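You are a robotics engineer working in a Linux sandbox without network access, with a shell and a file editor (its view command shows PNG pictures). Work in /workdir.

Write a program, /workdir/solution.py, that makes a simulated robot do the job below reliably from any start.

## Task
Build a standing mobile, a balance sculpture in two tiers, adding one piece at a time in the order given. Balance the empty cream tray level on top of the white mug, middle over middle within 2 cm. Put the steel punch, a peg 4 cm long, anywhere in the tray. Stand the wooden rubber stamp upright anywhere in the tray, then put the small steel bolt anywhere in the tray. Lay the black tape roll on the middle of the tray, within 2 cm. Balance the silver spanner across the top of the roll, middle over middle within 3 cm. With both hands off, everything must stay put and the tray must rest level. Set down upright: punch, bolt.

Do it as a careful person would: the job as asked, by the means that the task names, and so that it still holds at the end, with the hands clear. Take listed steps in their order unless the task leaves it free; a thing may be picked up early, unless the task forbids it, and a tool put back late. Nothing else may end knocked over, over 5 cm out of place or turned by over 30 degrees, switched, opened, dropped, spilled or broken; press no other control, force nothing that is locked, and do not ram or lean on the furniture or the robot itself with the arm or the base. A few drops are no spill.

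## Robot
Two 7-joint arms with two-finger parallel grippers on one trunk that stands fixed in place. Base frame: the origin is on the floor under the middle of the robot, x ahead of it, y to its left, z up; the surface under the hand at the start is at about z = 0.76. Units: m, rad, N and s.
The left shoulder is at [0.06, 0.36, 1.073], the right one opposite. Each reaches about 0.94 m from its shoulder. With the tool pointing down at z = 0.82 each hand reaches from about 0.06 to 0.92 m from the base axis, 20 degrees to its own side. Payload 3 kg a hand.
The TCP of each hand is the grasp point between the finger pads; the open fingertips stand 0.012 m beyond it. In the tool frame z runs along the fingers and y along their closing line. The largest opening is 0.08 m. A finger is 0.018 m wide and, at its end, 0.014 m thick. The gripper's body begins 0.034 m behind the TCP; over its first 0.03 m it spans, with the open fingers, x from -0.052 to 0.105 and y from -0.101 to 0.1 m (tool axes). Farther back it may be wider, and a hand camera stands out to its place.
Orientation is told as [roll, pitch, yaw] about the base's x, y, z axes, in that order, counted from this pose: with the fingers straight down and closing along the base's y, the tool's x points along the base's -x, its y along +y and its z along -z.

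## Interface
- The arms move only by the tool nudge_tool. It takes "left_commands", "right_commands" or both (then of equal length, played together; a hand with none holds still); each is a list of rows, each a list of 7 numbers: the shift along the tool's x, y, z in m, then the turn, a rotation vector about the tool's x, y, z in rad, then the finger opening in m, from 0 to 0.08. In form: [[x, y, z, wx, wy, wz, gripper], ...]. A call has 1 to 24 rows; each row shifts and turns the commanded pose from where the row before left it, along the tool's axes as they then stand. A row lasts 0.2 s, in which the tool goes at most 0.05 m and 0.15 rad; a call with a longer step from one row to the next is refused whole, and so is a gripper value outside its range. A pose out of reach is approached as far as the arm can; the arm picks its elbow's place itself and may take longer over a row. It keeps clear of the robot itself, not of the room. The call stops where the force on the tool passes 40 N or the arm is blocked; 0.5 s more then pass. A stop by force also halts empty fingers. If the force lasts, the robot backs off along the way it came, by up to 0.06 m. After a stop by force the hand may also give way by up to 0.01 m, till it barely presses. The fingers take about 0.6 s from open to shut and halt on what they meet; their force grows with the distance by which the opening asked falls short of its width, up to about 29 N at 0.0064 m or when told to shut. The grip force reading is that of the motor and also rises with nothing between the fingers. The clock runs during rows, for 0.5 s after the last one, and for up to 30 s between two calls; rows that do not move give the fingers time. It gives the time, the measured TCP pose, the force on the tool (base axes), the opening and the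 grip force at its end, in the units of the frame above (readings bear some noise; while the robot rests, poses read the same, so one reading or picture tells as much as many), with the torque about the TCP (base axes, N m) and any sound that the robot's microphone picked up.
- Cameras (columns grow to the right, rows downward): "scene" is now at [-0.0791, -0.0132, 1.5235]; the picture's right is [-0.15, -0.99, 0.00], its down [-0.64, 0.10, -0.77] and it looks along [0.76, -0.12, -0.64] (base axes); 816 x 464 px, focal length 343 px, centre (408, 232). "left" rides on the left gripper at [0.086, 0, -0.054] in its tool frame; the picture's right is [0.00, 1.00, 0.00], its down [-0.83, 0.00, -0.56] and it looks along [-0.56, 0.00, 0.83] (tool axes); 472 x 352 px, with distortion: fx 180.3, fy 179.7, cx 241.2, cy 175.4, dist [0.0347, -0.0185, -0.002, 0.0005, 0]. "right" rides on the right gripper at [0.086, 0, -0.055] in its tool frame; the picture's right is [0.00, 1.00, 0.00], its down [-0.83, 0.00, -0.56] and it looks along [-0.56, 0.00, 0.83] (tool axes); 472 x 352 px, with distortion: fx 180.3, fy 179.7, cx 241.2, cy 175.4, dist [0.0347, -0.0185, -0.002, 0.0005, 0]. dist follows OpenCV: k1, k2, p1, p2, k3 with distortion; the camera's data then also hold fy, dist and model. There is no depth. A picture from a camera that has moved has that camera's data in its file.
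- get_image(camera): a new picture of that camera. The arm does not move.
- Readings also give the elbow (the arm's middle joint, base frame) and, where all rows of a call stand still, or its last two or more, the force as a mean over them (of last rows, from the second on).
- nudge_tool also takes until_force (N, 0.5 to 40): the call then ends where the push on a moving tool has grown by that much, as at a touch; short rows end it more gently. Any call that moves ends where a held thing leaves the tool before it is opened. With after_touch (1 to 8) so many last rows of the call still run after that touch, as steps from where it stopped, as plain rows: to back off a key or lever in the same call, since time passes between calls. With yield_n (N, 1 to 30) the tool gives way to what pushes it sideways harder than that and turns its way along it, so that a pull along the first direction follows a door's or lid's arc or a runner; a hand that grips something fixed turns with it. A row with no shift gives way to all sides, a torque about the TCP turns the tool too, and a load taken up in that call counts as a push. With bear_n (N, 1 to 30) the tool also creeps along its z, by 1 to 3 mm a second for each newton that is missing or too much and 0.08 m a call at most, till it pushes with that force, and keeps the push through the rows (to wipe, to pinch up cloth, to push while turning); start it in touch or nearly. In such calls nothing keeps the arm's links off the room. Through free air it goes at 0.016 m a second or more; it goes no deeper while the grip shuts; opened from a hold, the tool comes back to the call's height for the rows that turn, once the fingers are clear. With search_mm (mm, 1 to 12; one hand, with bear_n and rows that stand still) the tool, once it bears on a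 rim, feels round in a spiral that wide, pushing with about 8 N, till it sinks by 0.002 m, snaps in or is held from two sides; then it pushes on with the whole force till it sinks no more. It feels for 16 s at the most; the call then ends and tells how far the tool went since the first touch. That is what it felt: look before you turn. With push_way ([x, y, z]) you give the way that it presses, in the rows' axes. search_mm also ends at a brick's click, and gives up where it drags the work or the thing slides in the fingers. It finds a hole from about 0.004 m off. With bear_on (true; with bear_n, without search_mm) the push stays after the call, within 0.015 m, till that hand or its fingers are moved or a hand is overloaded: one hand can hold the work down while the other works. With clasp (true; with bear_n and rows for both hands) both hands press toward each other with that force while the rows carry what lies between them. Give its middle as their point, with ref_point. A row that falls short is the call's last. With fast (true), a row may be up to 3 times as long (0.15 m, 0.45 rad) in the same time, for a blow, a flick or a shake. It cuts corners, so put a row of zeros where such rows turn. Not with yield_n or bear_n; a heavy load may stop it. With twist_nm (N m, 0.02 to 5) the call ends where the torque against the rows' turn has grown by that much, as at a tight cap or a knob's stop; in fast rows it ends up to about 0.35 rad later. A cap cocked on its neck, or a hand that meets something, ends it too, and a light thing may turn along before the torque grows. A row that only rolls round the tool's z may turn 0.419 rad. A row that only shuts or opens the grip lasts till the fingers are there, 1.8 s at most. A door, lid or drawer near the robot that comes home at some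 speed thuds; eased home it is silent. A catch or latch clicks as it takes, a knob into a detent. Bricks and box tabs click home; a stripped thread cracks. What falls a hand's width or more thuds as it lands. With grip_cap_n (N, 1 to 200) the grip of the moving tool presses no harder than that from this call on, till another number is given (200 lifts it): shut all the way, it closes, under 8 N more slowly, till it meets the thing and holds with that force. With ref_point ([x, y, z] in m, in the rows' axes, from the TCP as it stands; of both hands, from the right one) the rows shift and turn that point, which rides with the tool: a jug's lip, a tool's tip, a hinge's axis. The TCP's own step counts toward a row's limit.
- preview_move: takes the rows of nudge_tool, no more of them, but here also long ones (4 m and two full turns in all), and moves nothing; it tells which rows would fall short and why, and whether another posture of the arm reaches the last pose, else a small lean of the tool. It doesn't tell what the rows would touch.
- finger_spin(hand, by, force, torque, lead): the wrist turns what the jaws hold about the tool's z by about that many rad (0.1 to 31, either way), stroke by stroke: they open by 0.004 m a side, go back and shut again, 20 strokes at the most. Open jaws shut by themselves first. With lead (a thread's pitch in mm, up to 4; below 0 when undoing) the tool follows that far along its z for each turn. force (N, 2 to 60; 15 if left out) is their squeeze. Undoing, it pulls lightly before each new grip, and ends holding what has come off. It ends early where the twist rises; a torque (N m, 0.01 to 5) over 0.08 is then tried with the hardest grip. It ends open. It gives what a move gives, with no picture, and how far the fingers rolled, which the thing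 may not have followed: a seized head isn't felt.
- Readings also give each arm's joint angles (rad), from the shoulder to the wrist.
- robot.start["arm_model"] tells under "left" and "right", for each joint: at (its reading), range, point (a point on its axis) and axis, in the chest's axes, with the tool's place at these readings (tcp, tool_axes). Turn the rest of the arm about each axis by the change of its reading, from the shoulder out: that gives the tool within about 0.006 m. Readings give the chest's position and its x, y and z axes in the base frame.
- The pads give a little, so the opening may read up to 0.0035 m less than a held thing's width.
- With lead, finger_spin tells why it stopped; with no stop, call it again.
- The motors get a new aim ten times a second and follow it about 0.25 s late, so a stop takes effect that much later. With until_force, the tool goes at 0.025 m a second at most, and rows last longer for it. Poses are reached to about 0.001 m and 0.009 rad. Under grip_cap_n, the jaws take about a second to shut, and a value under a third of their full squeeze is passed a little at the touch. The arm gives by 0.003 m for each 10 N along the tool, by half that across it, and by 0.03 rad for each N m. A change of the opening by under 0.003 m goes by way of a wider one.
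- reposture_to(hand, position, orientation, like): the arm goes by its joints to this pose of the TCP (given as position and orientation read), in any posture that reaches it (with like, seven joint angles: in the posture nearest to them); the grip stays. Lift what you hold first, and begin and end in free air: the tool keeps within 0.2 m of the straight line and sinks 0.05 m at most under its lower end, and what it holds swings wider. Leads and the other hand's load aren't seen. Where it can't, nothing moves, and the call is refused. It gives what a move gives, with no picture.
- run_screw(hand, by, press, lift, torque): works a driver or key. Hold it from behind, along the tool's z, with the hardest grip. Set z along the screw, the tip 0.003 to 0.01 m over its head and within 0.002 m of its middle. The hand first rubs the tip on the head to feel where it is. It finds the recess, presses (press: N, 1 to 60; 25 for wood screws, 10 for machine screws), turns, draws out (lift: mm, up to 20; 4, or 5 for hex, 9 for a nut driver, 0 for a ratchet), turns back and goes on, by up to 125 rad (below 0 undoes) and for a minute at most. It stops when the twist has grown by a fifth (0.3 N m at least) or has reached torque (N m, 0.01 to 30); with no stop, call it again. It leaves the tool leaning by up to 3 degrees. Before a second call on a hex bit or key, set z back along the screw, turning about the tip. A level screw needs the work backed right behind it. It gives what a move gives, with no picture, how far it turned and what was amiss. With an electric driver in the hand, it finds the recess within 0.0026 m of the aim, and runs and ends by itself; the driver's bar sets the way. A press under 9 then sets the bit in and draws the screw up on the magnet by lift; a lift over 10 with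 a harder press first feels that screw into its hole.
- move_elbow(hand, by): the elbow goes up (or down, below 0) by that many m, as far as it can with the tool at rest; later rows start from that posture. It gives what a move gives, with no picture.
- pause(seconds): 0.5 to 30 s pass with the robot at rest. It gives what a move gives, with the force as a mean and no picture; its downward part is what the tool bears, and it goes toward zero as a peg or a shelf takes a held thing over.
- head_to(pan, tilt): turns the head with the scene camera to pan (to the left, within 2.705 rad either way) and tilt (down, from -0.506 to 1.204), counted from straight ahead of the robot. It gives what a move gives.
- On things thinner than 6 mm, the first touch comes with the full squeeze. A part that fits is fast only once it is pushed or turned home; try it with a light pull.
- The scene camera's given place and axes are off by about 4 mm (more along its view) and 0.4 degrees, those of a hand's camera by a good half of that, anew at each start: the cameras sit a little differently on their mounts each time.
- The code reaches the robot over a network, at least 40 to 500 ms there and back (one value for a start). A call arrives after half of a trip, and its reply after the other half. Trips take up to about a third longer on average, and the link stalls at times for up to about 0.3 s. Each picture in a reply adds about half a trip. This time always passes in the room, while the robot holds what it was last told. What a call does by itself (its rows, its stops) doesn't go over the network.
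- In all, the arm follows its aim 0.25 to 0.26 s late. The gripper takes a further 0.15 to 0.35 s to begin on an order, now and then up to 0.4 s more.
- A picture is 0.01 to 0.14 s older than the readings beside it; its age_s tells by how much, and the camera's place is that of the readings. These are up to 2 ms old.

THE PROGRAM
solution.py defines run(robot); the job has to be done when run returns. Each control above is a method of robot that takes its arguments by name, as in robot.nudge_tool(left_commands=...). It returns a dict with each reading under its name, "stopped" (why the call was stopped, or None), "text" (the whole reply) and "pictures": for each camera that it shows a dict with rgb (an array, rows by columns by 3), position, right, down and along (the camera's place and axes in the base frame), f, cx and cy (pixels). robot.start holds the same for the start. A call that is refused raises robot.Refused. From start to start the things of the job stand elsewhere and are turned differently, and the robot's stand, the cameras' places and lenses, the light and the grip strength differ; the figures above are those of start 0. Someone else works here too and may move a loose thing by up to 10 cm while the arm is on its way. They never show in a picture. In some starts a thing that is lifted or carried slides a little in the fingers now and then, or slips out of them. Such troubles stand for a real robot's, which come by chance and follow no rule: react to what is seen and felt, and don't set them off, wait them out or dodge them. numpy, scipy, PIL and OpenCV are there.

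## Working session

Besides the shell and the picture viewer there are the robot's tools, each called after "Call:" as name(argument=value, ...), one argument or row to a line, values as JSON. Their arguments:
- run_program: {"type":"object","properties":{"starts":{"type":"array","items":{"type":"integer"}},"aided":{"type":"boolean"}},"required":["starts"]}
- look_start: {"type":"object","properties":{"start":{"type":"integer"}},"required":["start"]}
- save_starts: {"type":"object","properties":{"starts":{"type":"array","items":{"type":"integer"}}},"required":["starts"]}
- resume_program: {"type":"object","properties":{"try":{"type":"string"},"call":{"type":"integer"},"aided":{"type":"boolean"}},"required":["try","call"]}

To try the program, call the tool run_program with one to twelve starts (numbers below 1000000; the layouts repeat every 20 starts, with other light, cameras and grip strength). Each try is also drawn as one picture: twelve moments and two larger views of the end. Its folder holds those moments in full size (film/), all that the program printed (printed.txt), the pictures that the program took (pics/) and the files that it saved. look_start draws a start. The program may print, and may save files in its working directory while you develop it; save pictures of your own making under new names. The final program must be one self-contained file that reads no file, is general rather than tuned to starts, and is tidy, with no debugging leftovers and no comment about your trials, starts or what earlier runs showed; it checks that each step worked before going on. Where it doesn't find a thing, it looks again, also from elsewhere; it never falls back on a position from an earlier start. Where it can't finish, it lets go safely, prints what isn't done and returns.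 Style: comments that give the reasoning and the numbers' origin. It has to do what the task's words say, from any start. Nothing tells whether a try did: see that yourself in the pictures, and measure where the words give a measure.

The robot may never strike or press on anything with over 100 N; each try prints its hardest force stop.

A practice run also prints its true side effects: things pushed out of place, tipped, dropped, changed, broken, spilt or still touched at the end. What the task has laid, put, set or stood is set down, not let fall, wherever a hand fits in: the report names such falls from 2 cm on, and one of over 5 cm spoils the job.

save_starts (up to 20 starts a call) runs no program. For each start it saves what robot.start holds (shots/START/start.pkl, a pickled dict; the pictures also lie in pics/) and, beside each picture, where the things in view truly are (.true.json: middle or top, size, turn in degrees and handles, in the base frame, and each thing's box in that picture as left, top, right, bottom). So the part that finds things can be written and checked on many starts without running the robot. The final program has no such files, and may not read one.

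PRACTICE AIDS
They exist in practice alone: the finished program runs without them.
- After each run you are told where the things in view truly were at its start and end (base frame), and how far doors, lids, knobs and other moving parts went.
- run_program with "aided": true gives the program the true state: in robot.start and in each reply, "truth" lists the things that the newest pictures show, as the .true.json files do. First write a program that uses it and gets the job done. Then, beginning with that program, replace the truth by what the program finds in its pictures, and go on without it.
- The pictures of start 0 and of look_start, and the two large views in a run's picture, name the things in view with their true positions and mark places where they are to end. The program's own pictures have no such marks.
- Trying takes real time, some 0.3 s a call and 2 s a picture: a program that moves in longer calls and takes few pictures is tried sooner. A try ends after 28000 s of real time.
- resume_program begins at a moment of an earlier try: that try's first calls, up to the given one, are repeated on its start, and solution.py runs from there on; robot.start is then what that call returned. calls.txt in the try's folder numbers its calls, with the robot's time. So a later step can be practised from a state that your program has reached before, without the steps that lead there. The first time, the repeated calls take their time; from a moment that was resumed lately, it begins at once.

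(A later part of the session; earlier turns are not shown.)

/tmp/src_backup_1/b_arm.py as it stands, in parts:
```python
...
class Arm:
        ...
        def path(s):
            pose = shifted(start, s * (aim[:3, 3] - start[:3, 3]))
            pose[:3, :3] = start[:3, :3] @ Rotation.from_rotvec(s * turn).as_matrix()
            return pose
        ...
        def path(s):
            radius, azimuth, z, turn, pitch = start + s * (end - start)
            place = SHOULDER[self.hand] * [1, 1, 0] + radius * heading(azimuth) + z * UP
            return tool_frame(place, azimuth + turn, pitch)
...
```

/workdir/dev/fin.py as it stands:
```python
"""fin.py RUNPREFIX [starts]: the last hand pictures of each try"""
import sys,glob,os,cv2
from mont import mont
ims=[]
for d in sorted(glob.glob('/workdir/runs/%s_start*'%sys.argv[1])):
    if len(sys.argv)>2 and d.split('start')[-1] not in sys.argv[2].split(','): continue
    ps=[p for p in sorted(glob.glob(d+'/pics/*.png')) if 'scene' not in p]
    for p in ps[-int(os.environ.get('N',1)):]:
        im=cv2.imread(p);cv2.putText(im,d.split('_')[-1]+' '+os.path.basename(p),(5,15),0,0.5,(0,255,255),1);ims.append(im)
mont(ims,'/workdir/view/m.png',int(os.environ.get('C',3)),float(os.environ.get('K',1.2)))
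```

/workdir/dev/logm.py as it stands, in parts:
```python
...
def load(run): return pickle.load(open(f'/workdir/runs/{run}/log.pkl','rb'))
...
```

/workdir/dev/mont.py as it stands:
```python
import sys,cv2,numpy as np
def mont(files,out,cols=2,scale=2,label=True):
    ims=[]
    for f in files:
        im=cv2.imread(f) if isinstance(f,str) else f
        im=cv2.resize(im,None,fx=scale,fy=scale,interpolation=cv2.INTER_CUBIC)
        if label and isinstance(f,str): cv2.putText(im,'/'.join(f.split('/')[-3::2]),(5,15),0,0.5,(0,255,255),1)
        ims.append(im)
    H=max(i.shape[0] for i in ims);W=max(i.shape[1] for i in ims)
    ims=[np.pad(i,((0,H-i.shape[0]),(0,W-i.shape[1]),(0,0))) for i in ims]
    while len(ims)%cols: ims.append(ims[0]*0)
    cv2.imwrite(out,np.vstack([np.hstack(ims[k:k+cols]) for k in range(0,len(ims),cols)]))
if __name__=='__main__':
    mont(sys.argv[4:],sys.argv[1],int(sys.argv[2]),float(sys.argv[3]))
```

Call:
run_program(
  starts=[212,213,214,215,216,217,218,219],
)

```text
start 212: the program ran to its end; ended at 471 s after 252 calls; force stops 0; side effects: none; picture: runs/041_start212/film.png
truly, at the start (base frame, m): sample tray middle [0.667, -0.354, 0.772], turned 90.0 degrees; mug middle [0.553, -0.098, 0.807], turned 22.0 degrees; spare punch middle [0.661, 0.241, 0.78], turned -179.0 degrees; sample tray top [0.667, -0.354, 0.764], turned 90.0 degrees; rubber stamp middle [0.625, 0.023, 0.795], turned 150.0 degrees; cover bolt middle [0.503, 0.04, 0.773], turned 164.0 degrees; duct tape middle [0.868, 0.161, 0.784], turned -90.0 degrees; spanner middle [0.632, 0.403, 0.764], turned 90.0 degrees; mouse shell middle [0.89, -0.361, 0.774], turned -17.0 degrees
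truly, at the end (base frame, m): sample tray middle [0.538, -0.106, 0.867], turned 60.0 degrees; spare punch middle [0.606, -0.145, 0.879], turned -164.0 degrees; rubber stamp middle [0.467, -0.065, 0.894], turned -120.0 degrees; cover bolt middle [0.618, -0.087, 0.872], turned 164.0 degrees; duct tape middle [0.539, -0.106, 0.883], turned 0.0 degrees; spanner middle [0.539, -0.104, 0.909], turned 60.0 degrees
truly, parts that move: tally counter key slides from 0 (shut) to 7 (open) mm: -0 at the start, -0 to -0 on the way, -0 at the end; tally counter zeroing knob turns from 0 (shut) to 36000 (open) degrees: 0 at the start, 0 to 0 on the way, 0 at the end
Looking again: the tray isn't where it was.
The mobile stands.

start 213: the program ran to its end; ended at 423 s after 210 calls; force stops 0; side effects: none; picture: runs/041_start213/film.png
truly, at the start (base frame, m): sample tray middle [0.556, -0.467, 0.772], turned 90.0 degrees; mug middle [0.532, -0.068, 0.807], turned 128.0 degrees; spare punch middle [0.606, 0.276, 0.78], turned 14.0 degrees; sample tray top [0.556, -0.467, 0.764], turned 90.0 degrees; rubber stamp middle [0.537, 0.22, 0.795], turned -102.0 degrees; cover bolt middle [0.595, 0.193, 0.773], turned -16.0 degrees; duct tape middle [0.841, 0.079, 0.784], turned -1.0 degrees; spanner middle [0.685, 0.395, 0.764], turned 90.0 degrees; mouse shell middle [0.84, -0.361, 0.774], turned -17.0 degrees; button insert middle [0.946, -0.303, 0.798], turned 172.0 degrees
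truly, at the end (base frame, m): sample tray middle [0.543, -0.082, 0.867], turned 60.0 degrees; spare punch middle [0.614, -0.122, 0.879], turned -153.0 degrees; rubber stamp middle [0.472, -0.041, 0.894], turned -121.0 degrees; cover bolt middle [0.625, -0.062, 0.872], turned -16.0 degrees; duct tape middle [0.543, -0.084, 0.883], turned 105.0 degrees; spanner middle [0.545, -0.081, 0.909], turned 61.0 degrees; sponge middle [0.58, -0.9, 0.776]; degreaser spray trigger middle [0.586, -1.06, 0.94], turned to -0.0 degrees (shut 0.0, open 20.0)
truly, parts that move: tally counter key slides from 0 (shut) to 7 (open) mm: -0 at the start, -0 to -0 on the way, -0 at the end; tally counter zeroing knob turns from 0 (shut) to 36000 (open) degrees: 0 at the start, 0 to 0 on the way, 0 at the end; degreaser spray trigger turns from 0 (shut) to 20 (open) degrees: -0 at the start, -0 to -0 on the way, -0 at the end
Looking again: the punch slipped out of the hand.
The mobile stands.

start 214: the program ran to its end; ended at 538 s after 274 calls; force stops 0; side effects: none; picture: runs/041_start214/film.png
truly, at the start (base frame, m): sample tray middle [0.543, -0.473, 0.772], turned 90.0 degrees; mug middle [0.591, -0.224, 0.807], turned 173.0 degrees; spare punch middle [0.494, -0.075, 0.78], turned -120.0 degrees; sample tray top [0.543, -0.473, 0.764], turned 90.0 degrees; rubber stamp middle [0.554, -0.047, 0.795], turned -78.0 degrees; cover bolt middle [0.619, 0.146, 0.773], turned 12.0 degrees; duct tape middle [0.717, 0.056, 0.784], turned 180.0 degrees; spanner middle [0.554, 0.382, 0.764], turned 90.0 degrees; mouse shell middle [0.909, 0.308, 0.782], turned 62.0 degrees
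truly, at the end (base frame, m): sample tray middle [0.611, -0.226, 0.867], turned -90.0 degrees; mug middle [0.591, -0.224, 0.807], turned 173.0 degrees; spare punch middle [0.53, -0.226, 0.879], turned 164.0 degrees; rubber stamp middle [0.691, -0.225, 0.894], turned -90.0 degrees; cover bolt middle [0.55, -0.169, 0.872], turned -18.0 degrees; duct tape middle [0.611, -0.226, 0.883], turned -179.0 degrees; spanner middle [0.61, -0.226, 0.909], turned 91.0 degrees
The mobile stands.

start 215: the program ran to its end; ended at 484 s after 246 calls; force stops 0; side effects: none; picture: runs/041_start215/film.png
truly, at the start (base frame, m): sample tray middle [0.63, -0.456, 0.772], turned 90.0 degrees; mug middle [0.672, -0.123, 0.807], turned 103.0 degrees; spare punch middle [0.479, -0.003, 0.78], turned -10.0 degrees; sample tray top [0.63, -0.456, 0.764], turned 90.0 degrees; rubber stamp middle [0.653, 0.262, 0.795], turned -145.0 degrees; cover bolt middle [0.636, 0.104, 0.773], turned -33.0 degrees; duct tape middle [0.828, 0.08, 0.784], turned -93.0 degrees; spanner middle [0.517, 0.345, 0.764], turned 90.0 degrees; mouse shell middle [0.84, -0.361, 0.774], turned -17.0 degrees; mouse shell middle [0.909, 0.358, 0.782], turned 62.0 degrees; counting dish middle [0.83, -0.56, 0.781], turned 90.0 degrees; button insert middle [0.946, -0.303, 0.798], turned 172.0 degrees; button insert middle [0.949, -0.309, 0.792], turned 161.0 degrees; button insert middle [0.958, -0.324, 0.787], turned -24.0 degrees; button insert middle [0.948, -0.288, 0.773], turned -106.0 degrees; button insert middle [0.95, -0.326, 0.769], turned 54.0 degrees
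truly, at the end (base frame, m): sample tray middle [0.676, -0.142, 0.867], turned 89.0 degrees; mug middle [0.672, -0.123, 0.807], turned 103.0 degrees; spare punch middle [0.597, -0.142, 0.879], turned -10.0 degrees; rubber stamp middle [0.758, -0.141, 0.894], turned 90.0 degrees; duct tape middle [0.675, -0.145, 0.883], turned -139.0 degrees; spanner middle [0.675, -0.147, 0.909], turned 91.0 degrees; sponge middle [0.58, -0.9, 0.776]; degreaser spray trigger middle [0.586, -1.06, 0.94], turned to -0.0 degrees (shut 0.0, open 20.0)
truly, parts that move: tally counter key slides from 0 (shut) to 7 (open) mm: -0 at the start, -0 to -0 on the way, -0 at the end; tally counter zeroing knob turns from 0 (shut) to 36000 (open) degrees: 0 at the start, 0 to 0 on the way, 0 at the end; degreaser spray trigger turns from 0 (shut) to 20 (open) degrees: -0 at the start, -0 to -0 on the way, -0 at the end
The mobile stands.

start 216: the program ran to its end; ended at 704 s after 367 calls; force stops 0; side effects: none; picture: runs/041_start216/film.png
truly, at the start (base frame, m): sample tray middle [0.046, -0.807, 0.772], turned 45.0 degrees; mug middle [0.389, -0.533, 0.807], turned -64.0 degrees; spare punch middle [0.48, -0.291, 0.78], turned -116.0 degrees; sample tray top [0.046, -0.807, 0.764], turned 45.0 degrees; rubber stamp middle [0.656, -0.365, 0.795], turned 46.0 degrees; cover bolt middle [0.513, -0.499, 0.773], turned -74.0 degrees; duct tape middle [0.673, -0.646, 0.786], turned 41.0 degrees; spanner middle [0.742, -0.153, 0.764], turned 45.0 degrees; counting dish middle [0.191, -1.054, 0.781], turned 45.0 degrees; mouse shell middle [0.339, -0.92, 0.774], turned -62.0 degrees
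truly, at the end (base frame, m): sample tray middle [0.38, -0.518, 0.867], turned 151.0 degrees; mug middle [0.389, -0.533, 0.807], turned -64.0 degrees; spare punch middle [0.421, -0.45, 0.879], turned 170.0 degrees; sample tray top [0.38, -0.518, 0.859], turned 151.0 degrees; rubber stamp middle [0.34, -0.591, 0.894], turned 150.0 degrees; cover bolt middle [0.459, -0.494, 0.872], turned 83.0 degrees; duct tape middle [0.383, -0.52, 0.883], turned -20.0 degrees; spanner middle [0.386, -0.516, 0.909], turned -35.0 degrees; mouse shell middle [0.339, -0.92, 0.774], turned -62.0 degrees; button insert middle [0.454, -0.954, 0.798], turned 127.0 degrees; button insert middle [0.495, -0.927, 0.78], turned 88.0 degrees; button insert middle [0.466, -0.945, 0.773], turned -151.0 degrees; button insert middle [0.448, -0.977, 0.787], turned -69.0 degrees; button insert middle [0.495, -0.932, 0.775], turned 11.0 degrees; button insert middle [0.512, -0.903, 0.768], turned -47.0 degrees; button insert middle [0.478, -0.974, 0.793], turned 56.0 degrees
truly, parts that move: tally counter key slides from 0 (shut) to 7 (open) mm: -0 at the start, -0 to -0 on the way, -0 at the end; press ram slides from 0 (shut) to 31 (open) mm: 0 at the start, 0 to 0 on the way, 0 at the end
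Looking again: the bolt slipped out of the hand.
Looking again: the stamp slipped out of the hand.
Looking again: the stamp slipped out of the hand.
Looking again: the stamp slipped out of the hand.
Looking again: the bolt slipped out of the hand.
Looking again: the spanner slipped out of the hand.
The mobile stands.

start 217: the program ran to its end; ended at 472 s after 221 calls; force stops 0; side effects: none; picture: runs/041_start217/film.png
truly, at the start (base frame, m): sample tray middle [0.523, -0.363, 0.772], turned 90.0 degrees; mug middle [0.624, -0.027, 0.807], turned -15.0 degrees; spare punch middle [0.535, 0.261, 0.78], turned -78.0 degrees; sample tray top [0.523, -0.363, 0.764], turned 90.0 degrees; rubber stamp middle [0.488, -0.009, 0.795], turned 89.0 degrees; cover bolt middle [0.475, 0.194, 0.773], turned 105.0 degrees; duct tape middle [0.742, 0.109, 0.784], turned 179.0 degrees; spanner middle [0.407, 0.061, 0.764], turned 90.0 degrees; mouse shell middle [0.859, 0.308, 0.782], turned 62.0 degrees; mouse shell middle [0.79, -0.411, 0.774], turned -17.0 degrees
truly, at the end (base frame, m): sample tray middle [0.608, -0.024, 0.867], turned 75.0 degrees; mug middle [0.624, -0.027, 0.807], turned -15.0 degrees; spare punch middle [0.685, -0.044, 0.879], turned -78.0 degrees; rubber stamp middle [0.529, -0.003, 0.894], turned 76.0 degrees; cover bolt middle [0.68, 0.014, 0.872], turned 90.0 degrees; duct tape middle [0.608, -0.024, 0.883], turned -60.0 degrees; spanner middle [0.607, -0.024, 0.909], turned 76.0 degrees; sponge middle [0.53, -0.95, 0.776]
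truly, parts that move: tally counter key slides from 0 (shut) to 7 (open) mm: -0 at the start, -0 to -0 on the way, -0 at the end; tally counter zeroing knob turns from 0 (shut) to 36000 (open) degrees: 0 at the start, 0 to 0 on the way, 0 at the end
Looking again: the spanner slipped out of the hand.
Looking again: the spanner isn't where it was.
The mobile stands.

start 218: the program ran to its end; ended at 638 s after 316 calls; force stops 0; side effects: none; picture: runs/041_start218/film.png
truly, at the start (base frame, m): sample tray middle [0.539, -0.319, 0.772], turned 90.0 degrees; mug middle [0.505, -0.141, 0.807], turned 169.0 degrees; spare punch middle [0.553, 0.129, 0.78], turned -129.0 degrees; sample tray top [0.539, -0.319, 0.764], turned 90.0 degrees; rubber stamp middle [0.628, 0.106, 0.795], turned 115.0 degrees; cover bolt middle [0.523, -0.01, 0.773], turned -59.0 degrees; duct tape middle [0.805, 0.19, 0.784], turned -90.0 degrees; spanner middle [0.477, 0.163, 0.764], turned 90.0 degrees
truly, at the end (base frame, m): sample tray middle [0.524, -0.145, 0.867], turned 75.0 degrees; spare punch middle [0.447, -0.125, 0.879], turned -132.0 degrees; sample tray top [0.524, -0.145, 0.859], turned 75.0 degrees; rubber stamp middle [0.603, -0.166, 0.894], turned 75.0 degrees; cover bolt middle [0.452, -0.185, 0.872], turned 90.0 degrees; duct tape middle [0.525, -0.144, 0.883], turned -90.0 degrees; spanner middle [0.524, -0.142, 0.909], turned 76.0 degrees; sponge middle [0.58, -0.9, 0.776]
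Looking again: the tray isn't where it was.
Looking again: the punch slipped out of the hand.
Looking again: the spanner slipped out of the hand.
Looking again: the spanner slipped out of the hand.
The mobile stands.

start 219: the program ran to its end; ended at 405 s after 216 calls; force stops 0; side effects: none; picture: runs/041_start219/film.png
truly, at the start (base frame, m): sample tray middle [0.577, -0.428, 0.772], turned 90.0 degrees; mug middle [0.478, -0.093, 0.807], turned 83.0 degrees; spare punch middle [0.681, 0.02, 0.78], turned -176.0 degrees; sample tray top [0.577, -0.428, 0.764], turned 90.0 degrees; rubber stamp middle [0.475, 0.337, 0.795], turned -42.0 degrees; cover bolt middle [0.535, 0.055, 0.773], turned 110.0 degrees; duct tape middle [0.877, 0.082, 0.784], turned -5.0 degrees; spanner middle [0.483, 0.485, 0.764], turned 90.0 degrees
truly, at the end (base frame, m): sample tray middle [0.475, -0.111, 0.867], turned 60.0 degrees; spare punch middle [0.546, -0.148, 0.879], turned 155.0 degrees; rubber stamp middle [0.403, -0.068, 0.894], turned -120.0 degrees; cover bolt middle [0.501, -0.189, 0.872], turned 125.0 degrees; duct tape middle [0.477, -0.11, 0.883], turned -98.0 degrees; spanner middle [0.477, -0.108, 0.909], turned 61.0 degrees; sponge middle [0.58, -0.9, 0.776]
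The mobile stands.
```

```bash
cd /workdir/dev && N=3 C=3 python fin.py 041 215,216; cd ..; cat runs/04[01]_start*/printed.txt | sort | uniq -c | sort -rn; echo; grep -l "slipped out" runs/04[01]_start*/printed.txt | wc -l; grep -lE "slipped out|has slid" runs/04[01]_start*/printed.txt | wc -l; tail -75 runs/041_start216/calls.txt | cut -c1-190
```

```text
     20 The mobile stands.
      7 Looking again: the stamp slipped out of the hand.
      6 Looking again: the spanner slipped out of the hand.
      6 Looking again: the punch slipped out of the hand.
      4 Looking again: the bolt slipped out of the hand.
      3 Looking again: the spanner isn't where it was.
      3 Looking again: the punch has slid in the fingers.
      2 Looking again: the tray isn't where it was.
      1 Looking again: the roll slipped out of the hand.

10
10
293 543.1 s nudge_tool
294 544.5 s nudge_tool
295 546.6 s nudge_tool
296 548.9 s nudge_tool
297 549.1 s get_image
298 552.5 s nudge_tool
299 552.6 s get_image
300 554.6 s nudge_tool
301 556.1 s nudge_tool
302 557.6 s nudge_tool
303 559.1 s nudge_tool
304 559.2 s get_image
305 562.0 s nudge_tool
306 562.2 s get_image
307 563.8 s nudge_tool
308 565.8 s nudge_tool
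309 566.0 s get_image
310 568.4 s nudge_tool
311 573.2 s nudge_tool
312 573.3 s get_image
313 575.1 s nudge_tool
314 575.3 s get_image
315 578.6 s nudge_tool
316 580.1 s nudge_tool
317 581.6 s nudge_tool
318 585.1 s nudge_tool
319 586.4 s nudge_tool
320 588.6 s nudge_tool
321 590.3 s nudge_tool
322 590.4 s get_image
323 594.2 s nudge_tool
324 597.6 s nudge_tool
325 597.8 s get_image
326 600.0 s nudge_tool
327 601.5 s nudge_tool
328 601.7 s get_image
329 603.5 s nudge_tool
330 606.5 s nudge_tool
331 608.0 s nudge_tool
332 608.1 s get_image
333 609.9 s nudge_tool
334 611.6 s nudge_tool
335 611.9 s get_image
336 616.0 s nudge_tool
337 619.4 s nudge_tool
338 619.6 s get_image
339 622.1 s nudge_tool
340 622.3 s get_image
341 624.2 s nudge_tool
342 625.6 s nudge_tool
343 627.1 s nudge_tool
344 629.8 s nudge_tool
345 631.7 s nudge_tool
346 636.3 s nudge_tool
347 636.5 s get_image
348 638.6 s nudge_tool
349 638.7 s get_image
350 640.9 s nudge_tool
351 641.0 s get_image
352 643.7 s nudge_tool
353 643.9 s get_image
354 660.6 s nudge_tool
355 664.4 s nudge_tool
356 664.6 s get_image
357 683.0 s nudge_tool
358 683.2 s get_image
359 687.7 s nudge_tool
360 691.1 s nudge_tool
361 691.3 s get_image
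362 695.0 s nudge_tool
363 695.1 s get_image
364 699.8 s nudge_tool
365 700.0 s get_image
366 703.7 s nudge_tool
367 703.9 s get_image
```

View /workdir/view/m.png

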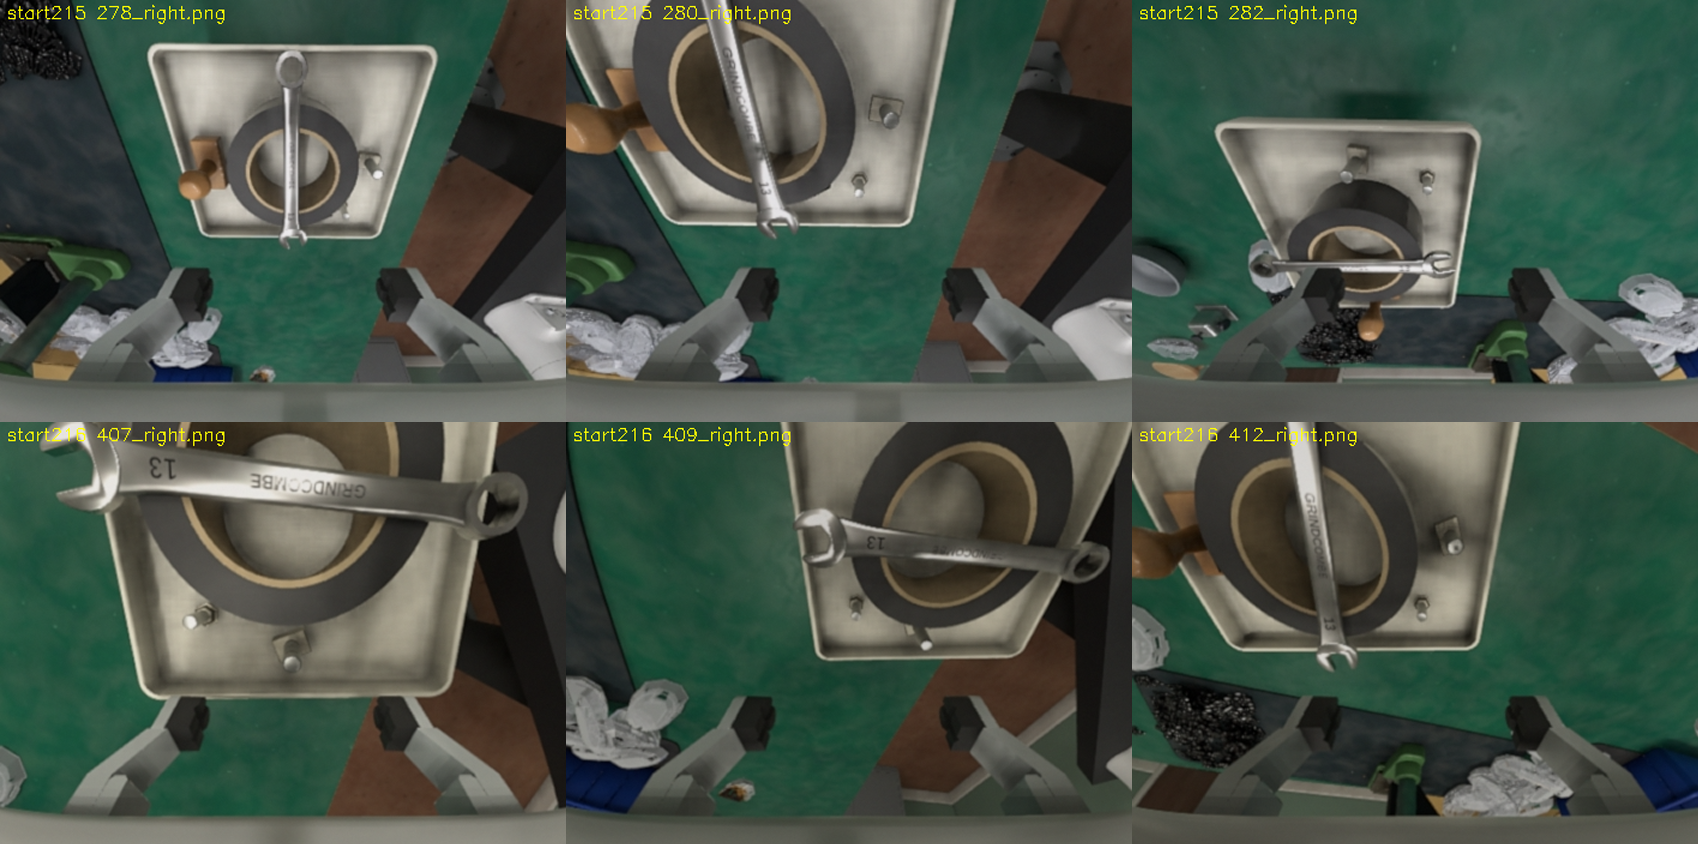

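View /workdir/runs/041_start216/film.png

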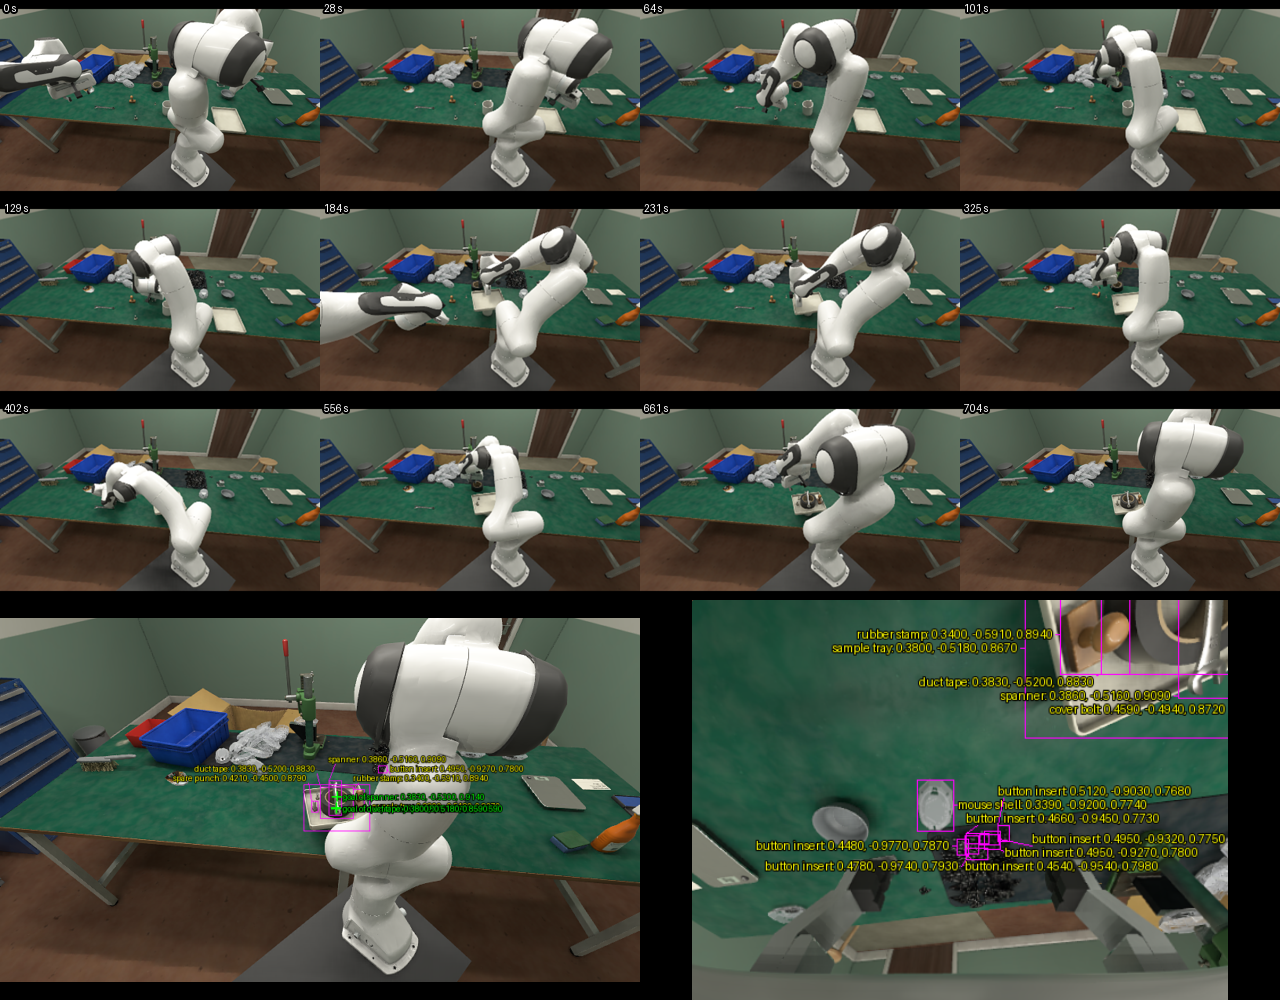

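```bash
cd /workdir/dev && python - <<'E'
import glob,os,cv2,numpy as np
from mont import mont
ps=[p for p in sorted(glob.glob('/workdir/runs/041_start216/pics/*right.png'))]
print(len(ps))
ims=[]
for i in np.linspace(4,len(ps)-6,48).astype(int):
    im=cv2.imread(ps[i]);cv2.putText(im,os.path.basename(ps[i])[:3],(5,35),0,1.2,(0,255,255),2);ims.append(im)
mont(ims,'/workdir/view/m.png',8,0.48)
# start: mug middle, mug turn, tray, roll, spanner
D={200:((.655,.006),63,(.648,-.011),(.648,-.012),(.647,-.009)),201:((.644,-.097),68,(.638,-.115),(.639,-.114),(.639,-.110)),
202:((.603,-.02),-69,(.599,-.002),(.599,-.002),(.598,0)),203:((.478,-.153),-130,(.492,-.142),(.49,-.141),(.49,-.14)),
204:((.487,.121),-171,(.504,.125),(.505,.121),(.505,.124)),205:((.597,.027),35,(.58,.017),(.58,.018),(.579,.021)),
206:((.564,-.078),-155,(.58,-.071),(.583,-.071),(.582,-.07)),207:((.66,-.178),121,(.669,-.194),(.67,-.192),(.669,-.192)),
208:((.656,-.307),-9,(.64,-.303),(.641,-.306),(.639,-.307)),209:((.534,-.044),152,(.551,-.054),(.553,-.053),(.552,-.051)),
210:((.706,-.161),-83,(.705,-.143),(.705,-.145),(.707,-.144)),211:((.576,-.109),77,(.575,-.128),(.575,-.127),(.575,-.127)),
212:((.553,-.098),22,(.538,-.106),(.539,-.106),(.539,-.104)),213:((.532,-.068),128,(.543,-.082),(.543,-.084),(.545,-.081)),
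214:((.591,-.224),173,(.611,-.226),(.611,-.226),(.61,-.226)),215:((.672,-.123),103,(.676,-.142),(.675,-.145),(.675,-.147)),
216:((.389,-.533),-64,(.38,-.518),(.383,-.52),(.386,-.516)),217:((.624,-.027),-15,(.608,-.024),(.608,-.024),(.607,-.024)),
218:((.505,-.141),169,(.524,-.145),(.525,-.144),(.524,-.142)),219:((.478,-.093),83,(.475,-.111),(.477,-.11),(.477,-.108))}
R=[]
for s,(m,a,t,r,sp) in D.items():
    m,t,r,sp=map(np.array,(m,t,r,sp));ax=m-.019*np.array([np.cos(np.radians(a)),np.sin(np.radians(a))])
    R.append([np.linalg.norm(v)*1e3 for v in (t-ax,t-m,r-t,sp-r)]);print(s,np.round(R[-1],1))
print('max: tray-axis, tray-boxmiddle, roll-tray, spanner-roll',np.round(np.max(R,0),1))
E
grep -n -i "handle" /workdir/solution.py | head -30; sed -n 1,13p /workdir/solution.py
```

```text
111
200 [ 1.6 18.4  1.   3.2]
201 [ 1.2 19.   1.4  4. ]
202 [ 2.8 18.4  0.   2.2]
203 [ 4.  17.8  2.2  1. ]
204 [ 2.  17.5  4.1  3. ]
205 [ 1.7 19.7  1.   3.2]
206 [ 1.6 17.5  3.   1.4]
207 [ 0.8 18.4  2.2  1. ]
208 [ 3.  16.5  3.2  2.2]
209 [ 1.1 19.7  2.2  2.2]
210 [ 1.6 18.   2.   2.2]
211 [ 3.3 19.   1.   0. ]
212 [ 2.8 17.   1.   2. ]
213 [ 1.2 17.8  2.   3.6]
214 [ 1.2 20.1  0.   1. ]
215 [ 0.6 19.4  3.2  2. ]
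216 [ 2.2 17.5  3.6  5. ]
217 [ 3.  16.3  0.   1. ]
218 [ 0.5 19.4  1.4  2.2]
219 [ 1.1 18.2  2.2  2. ]
max: tray-axis, tray-boxmiddle, roll-tray, spanner-roll [ 4.  20.1  4.1  5. ]
153:                  [box(0.012, 0.006, 0.023, x=0.05), box(0.019, 0.006, 0.041, x=0.058),     # handle
228:    """The spanner can be handled and balanced on either face."""
731:def with_handle(view, mug, things):
733:    handle out of sight, where it can't misfit."""
867:    caught by the handle."""
1275:    elif name in ("roll", "mug"):       # round the wall, with either finger inside, but not at the handle
1657:        self.things[name] = with_handle(views[-1], fit.pose, things) if name == "mug" else fit.pose
1763:class Handler(Workplace):
1971:class Job(Handler):
"""Builds a standing mobile: the tray on the mug; punch, stamp, bolt and tape roll in the tray;
the spanner across the roll.

There is no depth, but the things' shapes and the bench's height are known. So each thing is
found by its colour in wide views, and then measured to a millimetre or two by fitting its
shape to the edges in a close view of a hand's camera. Each move is planned against these
shapes, looked at before the fingers shut, while the load hangs and after it is let go, and
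ended by touch. The next step always follows from where the things are, so one that has been
moved, has slipped or has fallen over is found again, stood up if need be, and set down anew.

The parts, in order: frames, things, pictures, finding, arms, planning, the job.
"""
```

View /workdir/view/m.png

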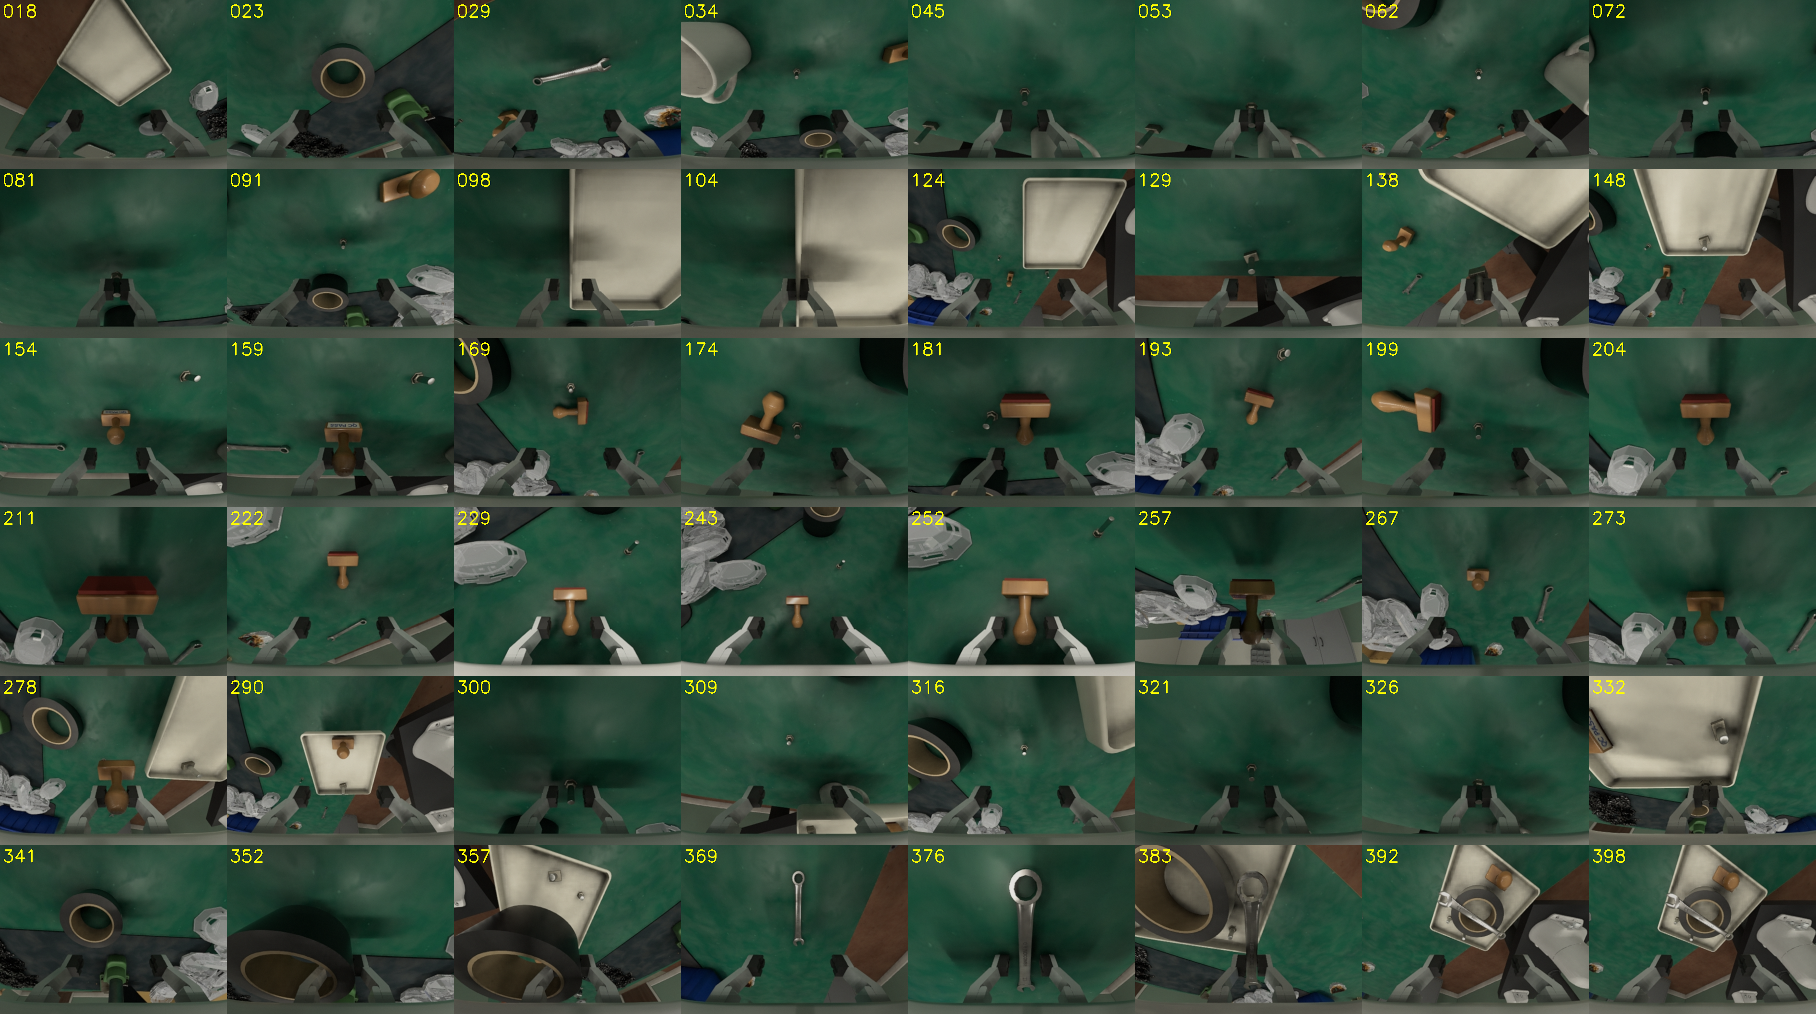

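```bash
cd /workdir/dev && python - <<'E'
import glob,os,cv2,json,numpy as np
from mont import mont
ims=[]
for p in sorted(glob.glob('/workdir/runs/041_start216/pics/*right.png')):
    n=int(os.path.basename(p)[:3])
    if 376<=n<=396:
        j=json.load(open(p[:-3]+'json'))
        r,d,a=(np.array(j[k]) for k in ('right','down','along'))
        R=np.c_[r,d,a]@np.linalg.inv(np.array([[0,1,0],[-.83,0,-.56],[-.56,0,.83]]).T)
        print(n,'tcp',np.round(np.array(j['position'])-R@[.086,0,-.055],3))
        im=cv2.imread(p);cv2.putText(im,str(n),(5,25),0,.8,(0,255,255),2);ims.append(im)
mont(ims,'/workdir/view/m.png',4,0.95)
E
sed -n 332,350p ../runs/041_start216/calls.txt; grep -n "slipped out" -B14 -A6 ../solution.py | sed -n 1,110p
```

```text
376 tcp [ 0.745 -0.153  0.774]
379 tcp [ 0.745 -0.153  0.793]
383 tcp [ 0.467 -0.46   0.939]
385 tcp [ 0.383 -0.519  0.941]
392 tcp [ 0.383 -0.518  1.025]
394 tcp [ 0.383 -0.519  0.992]
396 tcp [ 0.341 -0.588  1.015]
332 608.1 s get_image
333 609.9 s nudge_tool
334 611.6 s nudge_tool
335 611.9 s get_image
336 616.0 s nudge_tool
337 619.4 s nudge_tool
338 619.6 s get_image
339 622.1 s nudge_tool
340 622.3 s get_image
341 624.2 s nudge_tool
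342 625.6 s nudge_tool
343 627.1 s nudge_tool
344 629.8 s nudge_tool
345 631.7 s nudge_tool
346 636.3 s nudge_tool
347 636.5 s get_image
348 638.6 s nudge_tool
349 638.7 s get_image
350 640.9 s nudge_tool
1092-    def empty(self):
1093-        """The thinnest thing held, the tray's wall, keeps the fingers 3.7 mm apart."""
1094-        return self.gap < 0.002
1095-
1096-    def send(self, motions, **options):
1097-        """Runs rows of motion; gives the reason if they were stopped."""
1098-        rows = [[float(v) for v in motion] + [float(self.opening)] for motion in motions]
1099-        try:
1100-            reply = self.robot.nudge_tool(**{self.hand + "_commands": rows}, **options)
1101-        except self.robot.Refused as refusal:
1102-            raise Blocked(f"a move of the {self.hand} hand was refused: {refusal}")
1103-        self.read(reply)
1104-        lost = "left the tool" in (reply["stopped"] or "")
1105-        if self.load and (lost or self.empty()):
1106:            raise Dropped(f"the {self.load} slipped out of the hand")
1107-        # A loss at the very end of one call stops the next in its first row.
1108-        return self.send(motions, **options) if lost else reply["stopped"]
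1109-
1110-    def follow(self, poses, step, **options):
1111-        """Runs through the poses at up to step m and 0.13 rad a row. Speeding up and slowing
1112-        down over three rows halves the error at the end and is gentle on the load."""
```

View /workdir/view/m.png

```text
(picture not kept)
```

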